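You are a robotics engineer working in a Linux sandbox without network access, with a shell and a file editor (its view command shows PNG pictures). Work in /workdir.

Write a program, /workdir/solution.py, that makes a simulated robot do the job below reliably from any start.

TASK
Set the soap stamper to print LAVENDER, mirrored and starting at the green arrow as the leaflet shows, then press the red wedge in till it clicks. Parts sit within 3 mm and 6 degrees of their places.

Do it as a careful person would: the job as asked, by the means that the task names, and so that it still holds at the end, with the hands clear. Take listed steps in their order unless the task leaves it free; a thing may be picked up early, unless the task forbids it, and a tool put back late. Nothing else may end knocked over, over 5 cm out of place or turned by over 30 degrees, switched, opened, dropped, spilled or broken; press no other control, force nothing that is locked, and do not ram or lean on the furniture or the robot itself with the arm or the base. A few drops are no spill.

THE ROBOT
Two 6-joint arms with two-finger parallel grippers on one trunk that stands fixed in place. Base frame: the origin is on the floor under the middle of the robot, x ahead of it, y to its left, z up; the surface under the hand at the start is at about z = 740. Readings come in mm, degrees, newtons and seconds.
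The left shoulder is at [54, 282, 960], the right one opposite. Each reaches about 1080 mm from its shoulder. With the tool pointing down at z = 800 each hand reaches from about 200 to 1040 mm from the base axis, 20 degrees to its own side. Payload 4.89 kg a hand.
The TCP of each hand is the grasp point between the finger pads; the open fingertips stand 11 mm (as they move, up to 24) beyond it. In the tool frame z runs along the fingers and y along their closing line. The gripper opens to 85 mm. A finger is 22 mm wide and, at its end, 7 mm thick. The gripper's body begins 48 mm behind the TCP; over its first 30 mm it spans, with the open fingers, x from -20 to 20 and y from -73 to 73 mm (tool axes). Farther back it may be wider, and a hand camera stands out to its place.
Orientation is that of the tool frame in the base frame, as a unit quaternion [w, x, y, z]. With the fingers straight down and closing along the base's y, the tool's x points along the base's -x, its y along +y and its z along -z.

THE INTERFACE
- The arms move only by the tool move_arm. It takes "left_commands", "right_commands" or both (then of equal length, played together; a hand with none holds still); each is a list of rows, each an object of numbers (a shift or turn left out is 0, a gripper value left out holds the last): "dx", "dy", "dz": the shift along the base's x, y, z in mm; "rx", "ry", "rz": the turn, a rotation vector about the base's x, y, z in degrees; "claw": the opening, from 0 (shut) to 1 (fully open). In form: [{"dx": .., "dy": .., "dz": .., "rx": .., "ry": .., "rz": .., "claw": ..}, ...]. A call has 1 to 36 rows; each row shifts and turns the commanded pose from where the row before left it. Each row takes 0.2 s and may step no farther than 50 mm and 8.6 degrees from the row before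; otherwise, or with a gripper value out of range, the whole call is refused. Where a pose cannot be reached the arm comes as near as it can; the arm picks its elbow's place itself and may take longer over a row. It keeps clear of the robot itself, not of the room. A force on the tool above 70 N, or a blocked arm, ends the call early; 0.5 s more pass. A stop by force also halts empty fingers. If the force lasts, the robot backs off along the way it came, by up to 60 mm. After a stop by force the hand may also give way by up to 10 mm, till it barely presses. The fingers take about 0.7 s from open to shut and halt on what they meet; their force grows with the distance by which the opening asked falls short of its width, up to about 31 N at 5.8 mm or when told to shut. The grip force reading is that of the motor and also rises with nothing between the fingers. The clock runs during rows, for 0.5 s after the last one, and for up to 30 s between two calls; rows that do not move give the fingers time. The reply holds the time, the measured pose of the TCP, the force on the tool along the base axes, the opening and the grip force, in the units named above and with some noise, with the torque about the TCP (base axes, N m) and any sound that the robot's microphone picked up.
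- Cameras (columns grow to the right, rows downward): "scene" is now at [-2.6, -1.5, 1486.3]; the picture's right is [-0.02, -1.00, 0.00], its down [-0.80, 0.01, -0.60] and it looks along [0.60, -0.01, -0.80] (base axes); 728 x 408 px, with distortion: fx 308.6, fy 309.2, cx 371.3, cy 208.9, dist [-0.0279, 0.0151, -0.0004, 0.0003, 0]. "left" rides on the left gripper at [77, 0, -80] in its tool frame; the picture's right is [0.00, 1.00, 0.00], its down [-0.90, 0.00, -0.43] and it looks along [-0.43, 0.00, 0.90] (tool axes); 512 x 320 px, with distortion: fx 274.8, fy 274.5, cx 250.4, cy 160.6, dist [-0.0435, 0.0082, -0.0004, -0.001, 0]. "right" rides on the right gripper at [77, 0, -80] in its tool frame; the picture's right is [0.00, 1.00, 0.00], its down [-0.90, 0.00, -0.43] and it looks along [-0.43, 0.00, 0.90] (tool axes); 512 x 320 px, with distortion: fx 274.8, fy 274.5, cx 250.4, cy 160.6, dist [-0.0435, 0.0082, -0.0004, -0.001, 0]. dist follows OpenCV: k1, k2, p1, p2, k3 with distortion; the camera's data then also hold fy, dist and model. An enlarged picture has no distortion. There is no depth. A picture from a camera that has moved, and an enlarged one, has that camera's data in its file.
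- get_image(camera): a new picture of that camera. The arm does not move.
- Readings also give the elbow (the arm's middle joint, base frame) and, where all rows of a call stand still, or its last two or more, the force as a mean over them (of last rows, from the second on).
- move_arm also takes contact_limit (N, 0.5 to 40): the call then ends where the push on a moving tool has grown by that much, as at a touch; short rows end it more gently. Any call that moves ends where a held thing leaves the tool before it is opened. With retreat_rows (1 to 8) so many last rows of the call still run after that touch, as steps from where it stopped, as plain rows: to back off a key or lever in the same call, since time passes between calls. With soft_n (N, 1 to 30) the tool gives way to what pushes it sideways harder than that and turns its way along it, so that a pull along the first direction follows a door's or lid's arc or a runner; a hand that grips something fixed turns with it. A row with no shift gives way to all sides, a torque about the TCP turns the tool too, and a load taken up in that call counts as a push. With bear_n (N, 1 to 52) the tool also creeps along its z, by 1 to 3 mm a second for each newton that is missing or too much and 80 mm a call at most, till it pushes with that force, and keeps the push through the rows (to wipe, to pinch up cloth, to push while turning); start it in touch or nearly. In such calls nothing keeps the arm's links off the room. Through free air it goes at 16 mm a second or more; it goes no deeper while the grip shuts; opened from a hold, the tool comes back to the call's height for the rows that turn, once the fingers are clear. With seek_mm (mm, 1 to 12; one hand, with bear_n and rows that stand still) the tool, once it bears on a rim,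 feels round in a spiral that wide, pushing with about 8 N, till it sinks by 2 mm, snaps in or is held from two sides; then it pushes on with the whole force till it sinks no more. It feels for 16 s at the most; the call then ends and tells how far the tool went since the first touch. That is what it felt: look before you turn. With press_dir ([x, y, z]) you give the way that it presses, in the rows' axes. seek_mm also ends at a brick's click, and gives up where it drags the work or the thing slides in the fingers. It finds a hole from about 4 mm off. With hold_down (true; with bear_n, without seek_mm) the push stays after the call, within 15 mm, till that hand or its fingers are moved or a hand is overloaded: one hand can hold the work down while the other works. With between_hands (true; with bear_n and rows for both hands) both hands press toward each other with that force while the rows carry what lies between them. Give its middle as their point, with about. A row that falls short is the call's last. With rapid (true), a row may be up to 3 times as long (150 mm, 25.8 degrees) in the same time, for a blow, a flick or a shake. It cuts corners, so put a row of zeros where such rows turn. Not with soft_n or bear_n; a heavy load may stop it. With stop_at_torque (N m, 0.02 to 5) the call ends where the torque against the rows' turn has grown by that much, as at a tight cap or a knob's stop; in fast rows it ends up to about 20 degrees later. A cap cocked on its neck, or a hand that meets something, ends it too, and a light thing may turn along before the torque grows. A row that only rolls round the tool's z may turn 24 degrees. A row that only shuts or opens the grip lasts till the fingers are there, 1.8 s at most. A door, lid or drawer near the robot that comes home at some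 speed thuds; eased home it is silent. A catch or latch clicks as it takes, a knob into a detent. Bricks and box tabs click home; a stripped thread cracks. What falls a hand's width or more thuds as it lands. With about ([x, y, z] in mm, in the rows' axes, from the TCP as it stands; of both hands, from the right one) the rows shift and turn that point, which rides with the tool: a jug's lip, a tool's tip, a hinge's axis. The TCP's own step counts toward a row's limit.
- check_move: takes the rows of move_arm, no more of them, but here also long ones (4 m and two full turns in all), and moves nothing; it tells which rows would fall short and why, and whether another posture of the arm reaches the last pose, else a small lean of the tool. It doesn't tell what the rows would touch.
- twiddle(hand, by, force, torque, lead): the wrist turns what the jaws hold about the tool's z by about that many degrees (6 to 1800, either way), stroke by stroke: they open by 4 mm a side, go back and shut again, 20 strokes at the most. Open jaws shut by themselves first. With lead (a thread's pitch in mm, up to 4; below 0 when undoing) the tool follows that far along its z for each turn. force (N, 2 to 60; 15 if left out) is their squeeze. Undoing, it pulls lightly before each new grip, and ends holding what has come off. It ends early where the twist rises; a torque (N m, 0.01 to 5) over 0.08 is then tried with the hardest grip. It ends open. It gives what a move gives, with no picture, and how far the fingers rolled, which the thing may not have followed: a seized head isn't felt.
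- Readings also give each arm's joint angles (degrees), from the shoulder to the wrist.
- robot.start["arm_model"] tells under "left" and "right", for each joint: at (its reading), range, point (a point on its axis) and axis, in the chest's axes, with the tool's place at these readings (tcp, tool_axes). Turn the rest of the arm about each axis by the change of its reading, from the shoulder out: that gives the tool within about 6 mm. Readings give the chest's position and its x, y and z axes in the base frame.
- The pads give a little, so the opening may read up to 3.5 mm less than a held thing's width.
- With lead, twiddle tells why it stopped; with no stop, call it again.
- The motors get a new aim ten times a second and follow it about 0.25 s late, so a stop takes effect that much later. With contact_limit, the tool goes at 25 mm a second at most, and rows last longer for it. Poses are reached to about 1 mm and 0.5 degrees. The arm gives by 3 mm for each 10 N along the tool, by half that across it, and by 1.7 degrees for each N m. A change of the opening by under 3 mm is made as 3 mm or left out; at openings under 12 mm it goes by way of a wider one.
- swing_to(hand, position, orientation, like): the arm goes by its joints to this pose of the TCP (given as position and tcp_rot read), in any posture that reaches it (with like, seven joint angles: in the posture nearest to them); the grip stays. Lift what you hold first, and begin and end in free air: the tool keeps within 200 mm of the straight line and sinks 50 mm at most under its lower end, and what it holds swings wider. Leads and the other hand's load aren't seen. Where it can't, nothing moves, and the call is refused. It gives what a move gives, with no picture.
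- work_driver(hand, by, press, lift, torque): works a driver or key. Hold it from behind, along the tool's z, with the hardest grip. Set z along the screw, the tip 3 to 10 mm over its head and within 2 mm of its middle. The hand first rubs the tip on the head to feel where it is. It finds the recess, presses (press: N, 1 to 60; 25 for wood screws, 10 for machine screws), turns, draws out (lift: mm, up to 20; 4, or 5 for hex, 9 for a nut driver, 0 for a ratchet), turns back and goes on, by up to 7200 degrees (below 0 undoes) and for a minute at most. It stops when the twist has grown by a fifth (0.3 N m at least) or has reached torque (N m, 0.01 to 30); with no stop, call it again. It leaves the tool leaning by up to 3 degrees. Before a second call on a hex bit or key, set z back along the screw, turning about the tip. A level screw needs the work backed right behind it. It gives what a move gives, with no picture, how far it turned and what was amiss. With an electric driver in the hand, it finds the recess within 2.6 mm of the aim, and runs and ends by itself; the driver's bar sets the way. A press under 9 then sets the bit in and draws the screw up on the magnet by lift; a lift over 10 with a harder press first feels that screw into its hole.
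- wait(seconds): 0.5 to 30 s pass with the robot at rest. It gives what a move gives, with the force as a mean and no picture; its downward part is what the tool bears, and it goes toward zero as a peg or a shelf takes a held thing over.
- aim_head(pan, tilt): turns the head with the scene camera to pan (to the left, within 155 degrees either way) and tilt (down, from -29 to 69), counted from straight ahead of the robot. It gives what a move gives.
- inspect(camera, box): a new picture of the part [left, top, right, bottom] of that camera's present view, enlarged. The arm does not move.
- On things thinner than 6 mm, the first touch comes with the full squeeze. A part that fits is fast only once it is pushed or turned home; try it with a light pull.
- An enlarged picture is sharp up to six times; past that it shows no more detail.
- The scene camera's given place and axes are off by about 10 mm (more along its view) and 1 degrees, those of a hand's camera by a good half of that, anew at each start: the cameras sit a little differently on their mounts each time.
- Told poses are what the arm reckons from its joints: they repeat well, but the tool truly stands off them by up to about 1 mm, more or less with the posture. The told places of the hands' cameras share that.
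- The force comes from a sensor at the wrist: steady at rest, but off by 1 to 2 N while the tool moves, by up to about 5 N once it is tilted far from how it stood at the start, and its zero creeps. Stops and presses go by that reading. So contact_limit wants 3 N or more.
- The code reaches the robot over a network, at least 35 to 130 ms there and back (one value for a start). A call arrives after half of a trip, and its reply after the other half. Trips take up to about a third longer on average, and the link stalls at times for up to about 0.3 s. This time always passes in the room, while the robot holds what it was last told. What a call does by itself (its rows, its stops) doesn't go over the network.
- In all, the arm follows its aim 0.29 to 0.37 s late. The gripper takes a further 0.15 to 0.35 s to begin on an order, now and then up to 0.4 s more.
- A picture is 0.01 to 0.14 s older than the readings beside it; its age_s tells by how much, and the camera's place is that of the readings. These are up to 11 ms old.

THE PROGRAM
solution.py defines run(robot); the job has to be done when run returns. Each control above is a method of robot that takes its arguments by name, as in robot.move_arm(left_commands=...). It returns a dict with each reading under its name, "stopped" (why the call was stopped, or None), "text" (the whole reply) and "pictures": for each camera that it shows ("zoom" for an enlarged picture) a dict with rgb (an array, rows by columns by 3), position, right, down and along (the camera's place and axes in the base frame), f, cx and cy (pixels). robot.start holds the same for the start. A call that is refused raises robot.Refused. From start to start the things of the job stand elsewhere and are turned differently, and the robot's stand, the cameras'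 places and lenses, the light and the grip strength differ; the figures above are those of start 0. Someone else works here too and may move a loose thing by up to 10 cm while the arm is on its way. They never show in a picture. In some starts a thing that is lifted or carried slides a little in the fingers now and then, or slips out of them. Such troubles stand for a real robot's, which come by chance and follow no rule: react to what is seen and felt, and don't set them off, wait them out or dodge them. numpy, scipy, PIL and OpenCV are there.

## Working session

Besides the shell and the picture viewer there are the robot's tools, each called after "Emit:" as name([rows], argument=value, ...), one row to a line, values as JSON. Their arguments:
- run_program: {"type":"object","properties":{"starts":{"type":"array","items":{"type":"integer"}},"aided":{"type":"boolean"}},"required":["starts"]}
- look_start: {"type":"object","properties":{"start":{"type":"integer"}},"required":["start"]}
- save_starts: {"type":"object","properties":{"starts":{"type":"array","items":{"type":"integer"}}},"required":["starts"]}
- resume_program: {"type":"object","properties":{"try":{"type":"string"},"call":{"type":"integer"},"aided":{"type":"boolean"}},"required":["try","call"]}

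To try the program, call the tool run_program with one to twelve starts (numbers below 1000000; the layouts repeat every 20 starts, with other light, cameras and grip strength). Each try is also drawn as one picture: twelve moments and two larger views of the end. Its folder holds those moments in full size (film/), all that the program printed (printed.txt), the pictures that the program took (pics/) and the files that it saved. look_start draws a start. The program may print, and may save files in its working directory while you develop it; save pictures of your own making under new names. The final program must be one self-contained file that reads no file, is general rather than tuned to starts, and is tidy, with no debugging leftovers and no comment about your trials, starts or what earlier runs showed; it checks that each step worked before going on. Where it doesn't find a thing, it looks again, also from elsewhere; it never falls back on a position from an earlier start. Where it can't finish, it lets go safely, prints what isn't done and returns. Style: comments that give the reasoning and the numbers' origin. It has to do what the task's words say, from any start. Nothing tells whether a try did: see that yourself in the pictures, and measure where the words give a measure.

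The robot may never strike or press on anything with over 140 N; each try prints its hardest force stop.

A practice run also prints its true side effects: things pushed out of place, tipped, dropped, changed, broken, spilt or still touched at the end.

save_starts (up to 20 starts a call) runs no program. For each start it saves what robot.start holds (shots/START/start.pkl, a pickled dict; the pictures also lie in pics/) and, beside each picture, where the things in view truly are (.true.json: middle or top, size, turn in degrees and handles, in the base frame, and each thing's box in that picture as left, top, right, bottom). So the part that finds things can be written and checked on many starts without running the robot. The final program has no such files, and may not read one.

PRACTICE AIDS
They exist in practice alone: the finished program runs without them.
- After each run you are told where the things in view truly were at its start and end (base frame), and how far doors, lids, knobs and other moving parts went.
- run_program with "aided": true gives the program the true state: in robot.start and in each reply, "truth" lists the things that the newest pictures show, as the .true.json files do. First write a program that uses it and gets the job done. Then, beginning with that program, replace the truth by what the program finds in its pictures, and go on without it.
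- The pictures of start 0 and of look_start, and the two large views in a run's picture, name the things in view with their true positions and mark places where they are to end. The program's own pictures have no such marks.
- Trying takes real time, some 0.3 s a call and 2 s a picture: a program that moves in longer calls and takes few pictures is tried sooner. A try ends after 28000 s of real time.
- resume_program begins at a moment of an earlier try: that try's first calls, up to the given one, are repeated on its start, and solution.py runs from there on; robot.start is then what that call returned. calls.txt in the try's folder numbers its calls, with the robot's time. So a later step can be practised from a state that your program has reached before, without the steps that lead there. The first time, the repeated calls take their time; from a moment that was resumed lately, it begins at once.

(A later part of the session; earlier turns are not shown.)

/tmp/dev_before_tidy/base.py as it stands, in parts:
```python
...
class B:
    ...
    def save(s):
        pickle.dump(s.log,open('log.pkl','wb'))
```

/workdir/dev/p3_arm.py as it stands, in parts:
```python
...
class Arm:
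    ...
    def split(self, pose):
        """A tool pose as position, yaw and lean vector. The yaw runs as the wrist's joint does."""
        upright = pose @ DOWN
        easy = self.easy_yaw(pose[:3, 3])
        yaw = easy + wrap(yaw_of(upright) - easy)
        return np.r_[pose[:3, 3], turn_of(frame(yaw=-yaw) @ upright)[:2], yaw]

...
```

Emit:
run_program(starts=[81023,7012,650044,6000,6001,6002,6005,6006,6007,6008,6009,6010])

```text
start 81023: the program ran to its end; ended at 539 s after 279 calls; force stops 0; side effects: none; picture: runs/040_start81023/film.png
truly, at the start (base frame, mm): stamper block middle [570.0, -30.0, 763.0], turned 122.0 degrees; letter l block middle [533.0, 148.0, 761.0], turned -83.0 degrees; letter a block middle [574.0, 234.0, 761.0], turned -83.0 degrees; letter v block middle [529.0, -171.0, 761.0], turned -85.0 degrees; letter e block middle [523.0, 227.0, 761.0], turned -83.0 degrees; letter n block middle [580.0, -166.0, 761.0], turned -85.0 degrees; letter d block middle [579.0, 194.0, 761.0], turned -83.0 degrees; letter e block middle [584.0, 154.0, 761.0], turned -83.0 degrees; letter r block middle [587.0, -246.0, 761.0], turned -85.0 degrees; red wedge middle [536.0, -250.0, 759.0], turned -85.0 degrees; letter p block middle [584.0, -206.0, 761.0], turned -85.0 degrees; letter y block middle [532.0, -211.0, 761.0], turned -85.0 degrees; letter f block middle [528.0, 188.0, 761.0], turned -83.0 degrees; left type case middle [553.0, 191.0, 746.0], turned -83.0 degrees; right type case middle [558.0, -208.0, 746.0], turned -85.0 degrees; stamp leaflet middle [790.0, -65.0, 873.0], turned -95.0 degrees
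truly, at the end (base frame, mm): stamper block middle [570.0, -30.0, 763.0], turned 122.0 degrees; letter l block middle [538.0, 21.0, 789.0], turned 122.0 degrees; letter a block middle [546.0, 9.0, 789.0], turned 122.0 degrees; letter v block middle [554.0, -4.0, 789.0], turned 122.0 degrees; letter e block middle [562.0, -17.0, 789.0], turned 122.0 degrees; letter n block middle [570.0, -30.0, 789.0], turned 122.0 degrees; letter d block middle [578.0, -42.0, 789.0], turned 122.0 degrees; letter e block middle [586.0, -55.0, 789.0], turned 122.0 degrees; letter r block middle [594.0, -68.0, 789.0], turned 122.0 degrees; red wedge middle [602.0, -81.0, 788.0], turned 121.0 degrees; letter y block middle [532.0, -211.0, 761.0], turned -85.0 degrees; letter f block middle [528.0, 188.0, 761.0], turned -83.0 degrees; letter p block middle [584.0, -206.0, 761.0], turned -85.0 degrees; right type case middle [558.0, -208.0, 746.0], turned -85.0 degrees; left type case middle [553.0, 191.0, 746.0], turned -83.0 degrees
The left case holds F E D L A E
The right case holds Y V R P N wedge
L is set
A is set
V is set
E is set
N is set
D is set
E is set
R is set
wedge is set
Done: the line reads LAVENDER, and the wedge has clicked

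start 7012: the program ran to its end; ended at 521 s after 277 calls; force stops 0; side effects: none; picture: runs/040_start7012/film.png
truly, at the start (base frame, mm): stamper block middle [543.0, -36.0, 763.0], turned -38.0 degrees; letter l block middle [535.0, 105.0, 761.0], turned -87.0 degrees; letter a block middle [582.0, 188.0, 761.0], turned -87.0 degrees; letter v block middle [546.0, -214.0, 761.0], turned -93.0 degrees; letter e block middle [530.0, 185.0, 761.0], turned -87.0 degrees; letter n block middle [598.0, -216.0, 761.0], turned -93.0 degrees; letter d block middle [584.0, 148.0, 761.0], turned -87.0 degrees; letter e block middle [587.0, 108.0, 761.0], turned -87.0 degrees; letter r block middle [594.0, -296.0, 761.0], turned -93.0 degrees; red wedge middle [542.0, -294.0, 759.0], turned -93.0 degrees; letter f block middle [532.0, 145.0, 761.0], turned -87.0 degrees; left type case middle [558.0, 146.0, 746.0], turned -87.0 degrees; letter p block middle [596.0, -256.0, 761.0], turned -93.0 degrees; letter y block middle [544.0, -254.0, 761.0], turned -93.0 degrees; right type case middle [570.0, -255.0, 746.0], turned -93.0 degrees; stamp leaflet middle [821.0, -48.0, 873.0], turned -85.0 degrees
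truly, at the end (base frame, mm): stamper block middle [543.0, -36.0, 763.0], turned -38.0 degrees; letter l block middle [590.0, -74.0, 789.0], turned -38.0 degrees; letter a block middle [579.0, -64.0, 789.0], turned -38.0 degrees; letter v block middle [567.0, -55.0, 789.0], turned -38.0 degrees; letter e block middle [555.0, -46.0, 789.0], turned -38.0 degrees; letter n block middle [543.0, -36.0, 789.0], turned -38.0 degrees; letter d block middle [532.0, -27.0, 789.0], turned -38.0 degrees; letter e block middle [520.0, -17.0, 789.0], turned -38.0 degrees; letter r block middle [508.0, -8.0, 789.0], turned -38.0 degrees; red wedge middle [496.0, 2.0, 788.0], turned -38.0 degrees; letter y block middle [544.0, -254.0, 761.0], turned -93.0 degrees; letter p block middle [596.0, -256.0, 761.0], turned -93.0 degrees; right type case middle [570.0, -255.0, 746.0], turned -93.0 degrees; letter f block middle [532.0, 145.0, 761.0], turned -87.0 degrees; left type case middle [558.0, 146.0, 746.0], turned -87.0 degrees
The left case holds D E L F A E
The right case holds P Y V R N wedge
L is set
A is set
V is set
E is set
N is set
D is set
E is set
R is set
wedge is set
Done: the line reads LAVENDER, and the wedge has clicked

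start 650044: the program ran to its end; ended at 509 s after 283 calls; force stops 0; side effects: none; picture: runs/040_start650044/film.png
truly, at the start (base frame, mm): stamper block middle [595.0, -106.0, 763.0], turned -85.0 degrees; letter l block middle [588.0, 51.0, 761.0], turned -77.0 degrees; letter a block middle [621.0, 141.0, 761.0], turned -77.0 degrees; letter v block middle [599.0, -256.0, 761.0], turned -92.0 degrees; letter e block middle [570.0, 129.0, 761.0], turned -77.0 degrees; letter n block middle [650.0, -258.0, 761.0], turned -92.0 degrees; letter d block middle [630.0, 102.0, 761.0], turned -77.0 degrees; letter e block middle [639.0, 63.0, 761.0], turned -77.0 degrees; letter r block middle [648.0, -338.0, 761.0], turned -92.0 degrees; red wedge middle [596.0, -336.0, 759.0], turned -92.0 degrees; letter f block middle [579.0, 90.0, 761.0], turned -77.0 degrees; left type case middle [604.0, 96.0, 746.0], turned -77.0 degrees; letter p block middle [649.0, -298.0, 761.0], turned -92.0 degrees; letter y block middle [597.0, -296.0, 761.0], turned -92.0 degrees; right type case middle [623.0, -297.0, 746.0], turned -92.0 degrees; stamp leaflet middle [838.0, -82.0, 873.0], turned -87.0 degrees
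truly, at the end (base frame, mm): stamper block middle [595.0, -107.0, 763.0], turned -85.0 degrees; letter l block middle [600.0, -167.0, 789.0], turned -85.0 degrees; letter a block middle [599.0, -152.0, 789.0], turned -85.0 degrees; letter v block middle [598.0, -137.0, 789.0], turned -85.0 degrees; letter e block middle [596.0, -122.0, 789.0], turned -85.0 degrees; letter n block middle [595.0, -107.0, 789.0], turned -85.0 degrees; letter d block middle [594.0, -92.0, 789.0], turned -85.0 degrees; letter e block middle [592.0, -77.0, 789.0], turned -85.0 degrees; letter r block middle [591.0, -62.0, 789.0], turned -85.0 degrees; red wedge middle [590.0, -46.0, 788.0], turned -85.0 degrees; letter y block middle [597.0, -296.0, 761.0], turned -92.0 degrees; right type case middle [623.0, -297.0, 746.0], turned -92.0 degrees; letter p block middle [649.0, -298.0, 761.0], turned -92.0 degrees; letter f block middle [579.0, 90.0, 761.0], turned -77.0 degrees; left type case middle [604.0, 96.0, 746.0], turned -77.0 degrees
The left case holds E L F A D E
The right case holds Y R V P N wedge
L is set
A is set
V is set
E is set
N is set
D is set
E is set
R is set
wedge is set
Done: the line reads LAVENDER, and the wedge has clicked

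start 6000: the program ran to its end; ended at 547 s after 279 calls; force stops 0; side effects: none; picture: runs/040_start6000/film.png
truly, at the start (base frame, mm): stamper block middle [525.0, -19.0, 763.0], turned 88.0 degrees; letter l block middle [539.0, 150.0, 761.0], turned -80.0 degrees; letter a block middle [576.0, 238.0, 761.0], turned -80.0 degrees; letter v block middle [546.0, -159.0, 761.0], turned -92.0 degrees; letter e block middle [525.0, 229.0, 761.0], turned -80.0 degrees; letter n block middle [598.0, -161.0, 761.0], turned -92.0 degrees; letter d block middle [583.0, 199.0, 761.0], turned -80.0 degrees; letter e block middle [590.0, 159.0, 761.0], turned -80.0 degrees; letter r block middle [595.0, -241.0, 761.0], turned -92.0 degrees; red wedge middle [543.0, -239.0, 759.0], turned -92.0 degrees; letter y block middle [545.0, -199.0, 761.0], turned -92.0 degrees; letter p block middle [597.0, -201.0, 761.0], turned -92.0 degrees; right type case middle [571.0, -200.0, 746.0], turned -92.0 degrees; stamp leaflet middle [809.0, -19.0, 873.0], turned -103.0 degrees; left type case middle [558.0, 194.0, 746.0], turned -80.0 degrees; letter f block middle [532.0, 189.0, 761.0], turned -80.0 degrees
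truly, at the end (base frame, mm): stamper block middle [525.0, -19.0, 763.0], turned 88.0 degrees; letter l block middle [527.0, 41.0, 789.0], turned 88.0 degrees; letter a block middle [526.0, 26.0, 789.0], turned 88.0 degrees; letter v block middle [525.0, 11.0, 789.0], turned 88.0 degrees; letter e block middle [525.0, -4.0, 789.0], turned 88.0 degrees; letter n block middle [525.0, -19.0, 789.0], turned 88.0 degrees; letter d block middle [524.0, -34.0, 789.0], turned 88.0 degrees; letter e block middle [523.0, -49.0, 789.0], turned 88.0 degrees; letter r block middle [523.0, -64.0, 789.0], turned 88.0 degrees; red wedge middle [523.0, -80.0, 788.0], turned 88.0 degrees; letter y block middle [545.0, -199.0, 761.0], turned -92.0 degrees; letter f block middle [532.0, 189.0, 761.0], turned -80.0 degrees; letter p block middle [597.0, -201.0, 761.0], turned -92.0 degrees; right type case middle [571.0, -200.0, 746.0], turned -92.0 degrees; left type case middle [557.0, 194.0, 746.0], turned -80.0 degrees
The left case holds A E F D L E
The right case holds P N R V Y wedge
L is set
A is set
V is set
E is set
N is set
D is set
E is set
R is set
wedge is set
Done: the line reads LAVENDER, and the wedge has clicked

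start 6001: the program ran to its end; ended at 948 s after 423 calls; force stops 0; side effects: none; picture: runs/040_start6001/film.png
truly, at the start (base frame, mm): stamper block middle [532.0, -43.0, 763.0], turned -29.0 degrees; letter l block middle [522.0, 152.0, 761.0], turned -94.0 degrees; letter a block middle [580.0, 228.0, 761.0], turned -94.0 degrees; letter v block middle [528.0, -162.0, 761.0], turned -92.0 degrees; letter e block middle [528.0, 232.0, 761.0], turned -94.0 degrees; letter n block middle [580.0, -164.0, 761.0], turned -92.0 degrees; letter d block middle [577.0, 188.0, 761.0], turned -94.0 degrees; letter e block middle [574.0, 148.0, 761.0], turned -94.0 degrees; letter r block middle [577.0, -243.0, 761.0], turned -92.0 degrees; red wedge middle [525.0, -242.0, 759.0], turned -92.0 degrees; letter y block middle [527.0, -202.0, 761.0], turned -92.0 degrees; letter p block middle [578.0, -203.0, 761.0], turned -92.0 degrees; right type case middle [553.0, -203.0, 746.0], turned -92.0 degrees; stamp leaflet middle [787.0, -79.0, 873.0], turned -92.0 degrees; letter f block middle [525.0, 192.0, 761.0], turned -94.0 degrees; left type case middle [551.0, 190.0, 746.0], turned -94.0 degrees
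truly, at the end (base frame, mm): stamper block middle [532.0, -43.0, 763.0], turned -29.0 degrees; letter l block middle [585.0, -72.0, 789.0], turned -29.0 degrees; letter a block middle [572.0, -65.0, 789.0], turned -29.0 degrees; letter v block middle [559.0, -58.0, 789.0], turned -29.0 degrees; letter e block middle [546.0, -50.0, 789.0], turned -29.0 degrees; letter n block middle [533.0, -44.0, 789.0], turned -29.0 degrees; letter d block middle [520.0, -36.0, 789.0], turned -29.0 degrees; letter e block middle [506.0, -29.0, 789.0], turned -29.0 degrees; letter r block middle [493.0, -22.0, 789.0], turned -29.0 degrees; red wedge middle [480.0, -14.0, 788.0], turned -30.0 degrees; letter y block middle [527.0, -202.0, 761.0], turned -92.0 degrees; letter f block middle [525.0, 192.0, 761.0], turned -94.0 degrees; letter p block middle [578.0, -203.0, 761.0], turned -92.0 degrees; right type case middle [553.0, -203.0, 746.0], turned -92.0 degrees; left type case middle [551.0, 190.0, 746.0], turned -94.0 degrees
The left case holds F E A L D E
The right case holds Y V P R N wedge
L is set
A is set
V is set
Trouble: the block slipped out of the left hand
Trouble: the block slipped out of the left hand
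E is set
N is set
D is set
E is set
R is set
Trouble: the block slipped out of the right hand
wedge is set
Done: the line reads LAVENDER, and the wedge has clicked

start 6002: the program ran to its end; ended at 555 s after 278 calls; force stops 0; side effects: none; picture: runs/040_start6002/film.png
truly, at the start (base frame, mm): stamper block middle [561.0, 3.0, 763.0], turned 95.0 degrees; letter l block middle [536.0, 155.0, 761.0], turned -90.0 degrees; letter a block middle [588.0, 235.0, 761.0], turned -90.0 degrees; letter v block middle [548.0, -166.0, 761.0], turned -88.0 degrees; letter e block middle [536.0, 235.0, 761.0], turned -90.0 degrees; letter n block middle [600.0, -164.0, 761.0], turned -88.0 degrees; letter d block middle [588.0, 195.0, 761.0], turned -90.0 degrees; letter e block middle [588.0, 155.0, 761.0], turned -90.0 degrees; letter r block middle [604.0, -244.0, 761.0], turned -88.0 degrees; red wedge middle [552.0, -246.0, 759.0], turned -88.0 degrees; letter f block middle [536.0, 195.0, 761.0], turned -90.0 degrees; left type case middle [562.0, 195.0, 746.0], turned -90.0 degrees; letter y block middle [550.0, -206.0, 761.0], turned -88.0 degrees; letter p block middle [602.0, -204.0, 761.0], turned -88.0 degrees; right type case middle [576.0, -205.0, 746.0], turned -88.0 degrees; stamp leaflet middle [812.0, 39.0, 873.0], turned -85.0 degrees
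truly, at the end (base frame, mm): stamper block middle [561.0, 3.0, 763.0], turned 95.0 degrees; letter l block middle [556.0, 63.0, 789.0], turned 95.0 degrees; letter a block middle [557.0, 48.0, 789.0], turned 95.0 degrees; letter v block middle [559.0, 33.0, 789.0], turned 95.0 degrees; letter e block middle [560.0, 18.0, 789.0], turned 95.0 degrees; letter n block middle [561.0, 3.0, 789.0], turned 95.0 degrees; letter d block middle [563.0, -11.0, 789.0], turned 95.0 degrees; letter e block middle [564.0, -26.0, 789.0], turned 95.0 degrees; letter r block middle [565.0, -41.0, 789.0], turned 95.0 degrees; red wedge middle [566.0, -57.0, 788.0], turned 95.0 degrees; letter y block middle [550.0, -206.0, 761.0], turned -88.0 degrees; letter f block middle [536.0, 195.0, 761.0], turned -90.0 degrees; right type case middle [576.0, -205.0, 746.0], turned -88.0 degrees; letter p block middle [602.0, -204.0, 761.0], turned -88.0 degrees; left type case middle [562.0, 195.0, 746.0], turned -90.0 degrees
The left case holds F A L E E D
The right case holds Y V R P N wedge
L is set
A is set
V is set
E is set
N is set
D is set
E is set
R is set
wedge is set
Done: the line reads LAVENDER, and the wedge has clicked

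start 6005: the program ran to its end; ended at 741 s after 375 calls; force stops 0; side effects: none; picture: runs/040_start6005/film.png
truly, at the start (base frame, mm): stamper block middle [657.0, 16.0, 763.0], turned 48.0 degrees; letter l block middle [625.0, 211.0, 761.0], turned -92.0 degrees; letter a block middle [680.0, 289.0, 761.0], turned -92.0 degrees; letter v block middle [626.0, -120.0, 761.0], turned -89.0 degrees; letter e block middle [628.0, 291.0, 761.0], turned -92.0 degrees; letter n block middle [678.0, -119.0, 761.0], turned -89.0 degrees; letter d block middle [679.0, 249.0, 761.0], turned -92.0 degrees; letter e block middle [677.0, 209.0, 761.0], turned -92.0 degrees; letter r block middle [680.0, -199.0, 761.0], turned -89.0 degrees; red wedge middle [628.0, -200.0, 759.0], turned -89.0 degrees; letter y block middle [627.0, -160.0, 761.0], turned -89.0 degrees; letter p block middle [679.0, -159.0, 761.0], turned -89.0 degrees; right type case middle [653.0, -159.0, 746.0], turned -89.0 degrees; letter f block middle [627.0, 251.0, 761.0], turned -92.0 degrees; left type case middle [653.0, 250.0, 746.0], turned -92.0 degrees; stamp leaflet middle [893.0, 43.0, 873.0], turned -79.0 degrees
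truly, at the end (base frame, mm): stamper block middle [657.0, 16.0, 763.0], turned 48.0 degrees; letter l block middle [698.0, 60.0, 789.0], turned 48.0 degrees; letter a block middle [688.0, 49.0, 789.0], turned 48.0 degrees; letter v block middle [678.0, 38.0, 789.0], turned 48.0 degrees; letter e block middle [638.0, -7.0, 789.0], turned 48.0 degrees; letter n block middle [658.0, 16.0, 789.0], turned 48.0 degrees; letter d block middle [648.0, 4.0, 789.0], turned 48.0 degrees; letter e block middle [668.0, 27.0, 789.0], turned 48.0 degrees; letter r block middle [627.0, -18.0, 789.0], turned 48.0 degrees; red wedge middle [617.0, -29.0, 788.0], turned 48.0 degrees; letter f block middle [627.0, 251.0, 761.0], turned -92.0 degrees; left type case middle [653.0, 250.0, 746.0], turned -92.0 degrees; letter y block middle [629.0, -161.0, 761.0], turned -88.0 degrees; right type case middle [655.0, -160.0, 746.0], turned -89.0 degrees; letter p block middle [680.0, -159.0, 761.0], turned -88.0 degrees
The left case holds F E D A L E
The right case holds Y V N P R wedge
L is set
A is set
Trouble: the block slipped out of the right hand
Trouble: the block slipped out of the right hand
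Trouble: V isn't in its place
V is set
E is set
N is set
D is set
E is set
R is set
wedge is set
Done: the line reads LAVENDER, and the wedge has clicked

start 6006: the program ran to its end; ended at 531 s after 276 calls; force stops 0; side effects: none; picture: runs/040_start6006/film.png
truly, at the start (base frame, mm): stamper block middle [558.0, -14.0, 763.0], turned 50.0 degrees; letter l block middle [549.0, 158.0, 761.0], turned -88.0 degrees; letter a block middle [598.0, 240.0, 761.0], turned -88.0 degrees; letter v block middle [547.0, -167.0, 761.0], turned -97.0 degrees; letter e block middle [546.0, 238.0, 761.0], turned -88.0 degrees; letter n block middle [598.0, -173.0, 761.0], turned -97.0 degrees; letter d block middle [599.0, 200.0, 761.0], turned -88.0 degrees; letter e block middle [601.0, 160.0, 761.0], turned -88.0 degrees; letter r block middle [589.0, -252.0, 761.0], turned -97.0 degrees; red wedge middle [537.0, -246.0, 759.0], turned -97.0 degrees; letter y block middle [542.0, -207.0, 761.0], turned -97.0 degrees; letter p block middle [593.0, -213.0, 761.0], turned -97.0 degrees; right type case middle [568.0, -210.0, 746.0], turned -97.0 degrees; letter f block middle [547.0, 198.0, 761.0], turned -88.0 degrees; left type case middle [573.0, 199.0, 746.0], turned -88.0 degrees; stamp leaflet middle [827.0, -38.0, 873.0], turned -80.0 degrees
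truly, at the end (base frame, mm): stamper block middle [558.0, -13.0, 763.0], turned 50.0 degrees; letter l block middle [597.0, 33.0, 789.0], turned 50.0 degrees; letter a block middle [587.0, 22.0, 789.0], turned 50.0 degrees; letter v block middle [577.0, 10.0, 789.0], turned 50.0 degrees; letter e block middle [539.0, -36.0, 789.0], turned 50.0 degrees; letter n block middle [559.0, -13.0, 789.0], turned 50.0 degrees; letter d block middle [549.0, -25.0, 789.0], turned 50.0 degrees; letter e block middle [568.0, -1.0, 789.0], turned 50.0 degrees; letter r block middle [529.0, -47.0, 789.0], turned 50.0 degrees; red wedge middle [519.0, -60.0, 788.0], turned 50.0 degrees; letter y block middle [542.0, -207.0, 761.0], turned -97.0 degrees; letter f block middle [547.0, 198.0, 761.0], turned -88.0 degrees; letter p block middle [593.0, -213.0, 761.0], turned -97.0 degrees; right type case middle [568.0, -210.0, 746.0], turned -97.0 degrees; left type case middle [573.0, 199.0, 746.0], turned -88.0 degrees
The left case holds D E F A E L
The right case holds V Y P R N wedge
L is set
A is set
V is set
E is set
N is set
D is set
E is set
R is set
wedge is set
Done: the line reads LAVENDER, and the wedge has clicked

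start 6007: the program ran to its end; ended at 497 s after 279 calls; force stops 0; side effects: none; picture: runs/040_start6007/film.png
truly, at the start (base frame, mm): stamper block middle [565.0, -36.0, 763.0], turned -164.0 degrees; letter l block middle [529.0, 103.0, 761.0], turned -95.0 degrees; letter a block middle [588.0, 178.0, 761.0], turned -95.0 degrees; letter v block middle [536.0, -215.0, 761.0], turned -90.0 degrees; letter e block middle [537.0, 183.0, 761.0], turned -95.0 degrees; letter n block middle [588.0, -215.0, 761.0], turned -90.0 degrees; letter d block middle [585.0, 138.0, 761.0], turned -95.0 degrees; letter e block middle [581.0, 99.0, 761.0], turned -95.0 degrees; letter r block middle [588.0, -295.0, 761.0], turned -90.0 degrees; red wedge middle [536.0, -295.0, 759.0], turned -90.0 degrees; letter y block middle [536.0, -255.0, 761.0], turned -90.0 degrees; letter p block middle [588.0, -255.0, 761.0], turned -90.0 degrees; right type case middle [562.0, -255.0, 746.0], turned -90.0 degrees; stamp leaflet middle [782.0, -62.0, 873.0], turned -88.0 degrees; letter f block middle [533.0, 143.0, 761.0], turned -95.0 degrees; left type case middle [559.0, 141.0, 746.0], turned -95.0 degrees
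truly, at the end (base frame, mm): stamper block middle [565.0, -36.0, 763.0], turned -164.0 degrees; letter l block middle [507.0, -53.0, 789.0], turned -164.0 degrees; letter a block middle [521.0, -49.0, 789.0], turned -164.0 degrees; letter v block middle [535.0, -44.0, 789.0], turned -164.0 degrees; letter e block middle [550.0, -41.0, 789.0], turned -164.0 degrees; letter n block middle [564.0, -36.0, 789.0], turned -164.0 degrees; letter d block middle [579.0, -32.0, 789.0], turned -164.0 degrees; letter e block middle [593.0, -28.0, 789.0], turned -164.0 degrees; letter r block middle [607.0, -23.0, 789.0], turned -164.0 degrees; red wedge middle [623.0, -19.0, 788.0], turned -164.0 degrees; letter y block middle [536.0, -255.0, 761.0], turned -90.0 degrees; letter p block middle [588.0, -255.0, 761.0], turned -90.0 degrees; right type case middle [562.0, -255.0, 746.0], turned -90.0 degrees; letter f block middle [533.0, 143.0, 761.0], turned -95.0 degrees; left type case middle [559.0, 141.0, 746.0], turned -95.0 degrees
The left case holds L E D A F E
The right case holds P Y V N R wedge
L is set
A is set
V is set
E is set
N is set
D is set
E is set
R is set
wedge is set
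Done: the line reads LAVENDER, and the wedge has clicked

start 6008: the program ran to its end; ended at 819 s after 376 calls; force stops 0; side effects: none; picture: runs/040_start6008/film.png
truly, at the start (base frame, mm): stamper block middle [578.0, -28.0, 763.0], turned 155.0 degrees; letter l block middle [534.0, 153.0, 761.0], turned -93.0 degrees; letter a block middle [590.0, 230.0, 761.0], turned -93.0 degrees; letter v block middle [542.0, -162.0, 761.0], turned -86.0 degrees; letter e block middle [538.0, 233.0, 761.0], turned -93.0 degrees; letter n block middle [594.0, -158.0, 761.0], turned -86.0 degrees; letter d block middle [588.0, 190.0, 761.0], turned -93.0 degrees; letter e block middle [586.0, 150.0, 761.0], turned -93.0 degrees; letter r block middle [600.0, -238.0, 761.0], turned -86.0 degrees; red wedge middle [548.0, -242.0, 759.0], turned -86.0 degrees; letter f block middle [536.0, 193.0, 761.0], turned -93.0 degrees; letter y block middle [545.0, -202.0, 761.0], turned -86.0 degrees; letter p block middle [597.0, -198.0, 761.0], turned -86.0 degrees; left type case middle [562.0, 191.0, 746.0], turned -93.0 degrees; right type case middle [571.0, -200.0, 746.0], turned -86.0 degrees; stamp leaflet middle [811.0, 73.0, 873.0], turned -88.0 degrees
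truly, at the end (base frame, mm): stamper block middle [578.0, -28.0, 763.0], turned 155.0 degrees; letter l block middle [523.0, -3.0, 789.0], turned 155.0 degrees; letter a block middle [537.0, -9.0, 789.0], turned 155.0 degrees; letter v block middle [550.0, -15.0, 789.0], turned 155.0 degrees; letter e block middle [605.0, -41.0, 789.0], turned 155.0 degrees; letter n block middle [578.0, -28.0, 789.0], turned 155.0 degrees; letter d block middle [591.0, -34.0, 789.0], turned 155.0 degrees; letter e block middle [564.0, -22.0, 789.0], turned 155.0 degrees; letter r block middle [618.0, -47.0, 789.0], turned 155.0 degrees; red wedge middle [633.0, -53.0, 788.0], turned 155.0 degrees; letter y block middle [545.0, -202.0, 761.0], turned -86.0 degrees; letter f block middle [536.0, 193.0, 761.0], turned -93.0 degrees; right type case middle [571.0, -200.0, 746.0], turned -86.0 degrees; letter p block middle [597.0, -198.0, 761.0], turned -86.0 degrees; left type case middle [562.0, 191.0, 746.0], turned -93.0 degrees
The left case holds D F L E A E
The right case holds V P Y R N wedge
L is set
A is set
V is set
E is set
N is set
D is set
E is set
R is set
Trouble: the block slipped out of the right hand
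Trouble: wedge isn't where it was
wedge is set
Done: the line reads LAVENDER, and the wedge has clicked

start 6009: the program ran to its end; ended at 603 s after 304 calls; force stops 0; side effects: none; picture: runs/040_start6009/film.png
truly, at the start (base frame, mm): stamper block middle [615.0, -101.0, 763.0], turned -6.0 degrees; letter l block middle [573.0, 53.0, 761.0], turned -88.0 degrees; letter a block middle [623.0, 135.0, 761.0], turned -88.0 degrees; letter v block middle [584.0, -266.0, 761.0], turned -80.0 degrees; letter e block middle [571.0, 133.0, 761.0], turned -88.0 degrees; letter n block middle [635.0, -257.0, 761.0], turned -80.0 degrees; letter d block middle [624.0, 95.0, 761.0], turned -88.0 degrees; letter e block middle [625.0, 55.0, 761.0], turned -88.0 degrees; letter r block middle [649.0, -336.0, 761.0], turned -80.0 degrees; red wedge middle [598.0, -345.0, 759.0], turned -80.0 degrees; letter y block middle [591.0, -306.0, 761.0], turned -80.0 degrees; letter f block middle [572.0, 93.0, 761.0], turned -88.0 degrees; letter p block middle [642.0, -297.0, 761.0], turned -80.0 degrees; left type case middle [598.0, 94.0, 746.0], turned -88.0 degrees; right type case middle [616.0, -301.0, 746.0], turned -80.0 degrees; stamp leaflet middle [839.0, -8.0, 873.0], turned -89.0 degrees
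truly, at the end (base frame, mm): stamper block middle [615.0, -101.0, 763.0], turned -6.0 degrees; letter l block middle [675.0, -107.0, 789.0], turned -6.0 degrees; letter a block middle [660.0, -106.0, 789.0], turned -6.0 degrees; letter v block middle [645.0, -104.0, 789.0], turned -6.0 degrees; letter e block middle [630.0, -103.0, 789.0], turned -6.0 degrees; letter n block middle [615.0, -101.0, 789.0], turned -6.0 degrees; letter d block middle [600.0, -100.0, 789.0], turned -6.0 degrees; letter e block middle [585.0, -99.0, 789.0], turned -6.0 degrees; letter r block middle [570.0, -97.0, 789.0], turned -6.0 degrees; red wedge middle [554.0, -95.0, 788.0], turned -6.0 degrees; letter y block middle [591.0, -306.0, 761.0], turned -80.0 degrees; right type case middle [616.0, -301.0, 746.0], turned -80.0 degrees; letter p block middle [642.0, -297.0, 761.0], turned -80.0 degrees; letter f block middle [572.0, 93.0, 761.0], turned -88.0 degrees; left type case middle [598.0, 94.0, 746.0], turned -88.0 degrees
The left case holds E D F A L E
The right case holds P N V Y R wedge
Trouble: the block slipped out of the left hand
L is set
A is set
V is set
E is set
N is set
D is set
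E is set
R is set
wedge is set
Done: the line reads LAVENDER, and the wedge has clicked

start 6010: the program ran to its end; ended at 511 s after 278 calls; force stops 0; side effects: none; picture: runs/040_start6010/film.png
truly, at the start (base frame, mm): stamper block middle [553.0, -1.0, 763.0], turned 179.0 degrees; letter l block middle [539.0, 162.0, 761.0], turned -91.0 degrees; letter a block middle [593.0, 241.0, 761.0], turned -91.0 degrees; letter v block middle [536.0, -165.0, 761.0], turned -90.0 degrees; letter e block middle [541.0, 242.0, 761.0], turned -91.0 degrees; letter n block middle [588.0, -165.0, 761.0], turned -90.0 degrees; letter d block middle [592.0, 201.0, 761.0], turned -91.0 degrees; letter e block middle [591.0, 161.0, 761.0], turned -91.0 degrees; letter r block middle [588.0, -245.0, 761.0], turned -90.0 degrees; red wedge middle [536.0, -245.0, 759.0], turned -90.0 degrees; letter p block middle [588.0, -205.0, 761.0], turned -90.0 degrees; letter y block middle [536.0, -205.0, 761.0], turned -90.0 degrees; right type case middle [562.0, -205.0, 746.0], turned -90.0 degrees; letter f block middle [540.0, 202.0, 761.0], turned -91.0 degrees; left type case middle [566.0, 201.0, 746.0], turned -91.0 degrees; stamp leaflet middle [807.0, 15.0, 873.0], turned -83.0 degrees
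truly, at the end (base frame, mm): stamper block middle [553.0, -1.0, 763.0], turned 179.0 degrees; letter l block middle [493.0, 0.0, 789.0], turned 179.0 degrees; letter a block middle [508.0, 0.0, 789.0], turned 179.0 degrees; letter v block middle [523.0, -1.0, 789.0], turned 179.0 degrees; letter e block middle [538.0, -1.0, 789.0], turned 179.0 degrees; letter n block middle [553.0, -1.0, 789.0], turned 179.0 degrees; letter d block middle [568.0, -1.0, 789.0], turned 179.0 degrees; letter e block middle [583.0, -2.0, 789.0], turned 179.0 degrees; letter r block middle [598.0, -2.0, 789.0], turned 179.0 degrees; red wedge middle [614.0, -2.0, 788.0], turned 179.0 degrees; letter y block middle [536.0, -205.0, 761.0], turned -90.0 degrees; letter f block middle [540.0, 202.0, 761.0], turned -91.0 degrees; letter p block middle [588.0, -205.0, 761.0], turned -90.0 degrees; right type case middle [562.0, -205.0, 746.0], turned -90.0 degrees; left type case middle [566.0, 201.0, 746.0], turned -91.0 degrees
The left case holds L F A D E E
The right case holds R P V Y N wedge
L is set
A is set
V is set
E is set
N is set
D is set
E is set
R is set
wedge is set
Done: the line reads LAVENDER, and the wedge has clicked
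```

```bash
cd /workdir && python3 dev/leaflet.py runs/040_*; python3 - <<'EOF'
import glob,numpy as np,cv2
from PIL import Image
ims=[]
for d in sorted(glob.glob('/workdir/runs/040_*')):
    f=sorted(glob.glob(d+'/pics/*_zoom.png'))[-1]
    im=cv2.resize(np.array(Image.open(f).convert('RGB')),(384,240),interpolation=cv2.INTER_AREA); cv2.putText(im,d.split('start')[1],(2,14),0,0.5,(0,0,255),2); ims.append(im)
Image.fromarray(np.vstack([np.hstack(ims[i:i+4]) for i in range(0,12,4)])).save('/tmp/o.png')
EOF
```

```text
040_start6000 0.05; 040_start6001 0.01; 040_start6002 0.01; 040_start6005 0.08; 040_start6006 0.03; 040_start6007 0.04; 040_start6008 0.01; 040_start6009 0.02; 040_start6010 0.02; 040_start650044 0.02; 040_start7012 0.02; 040_start81023 0.01
```

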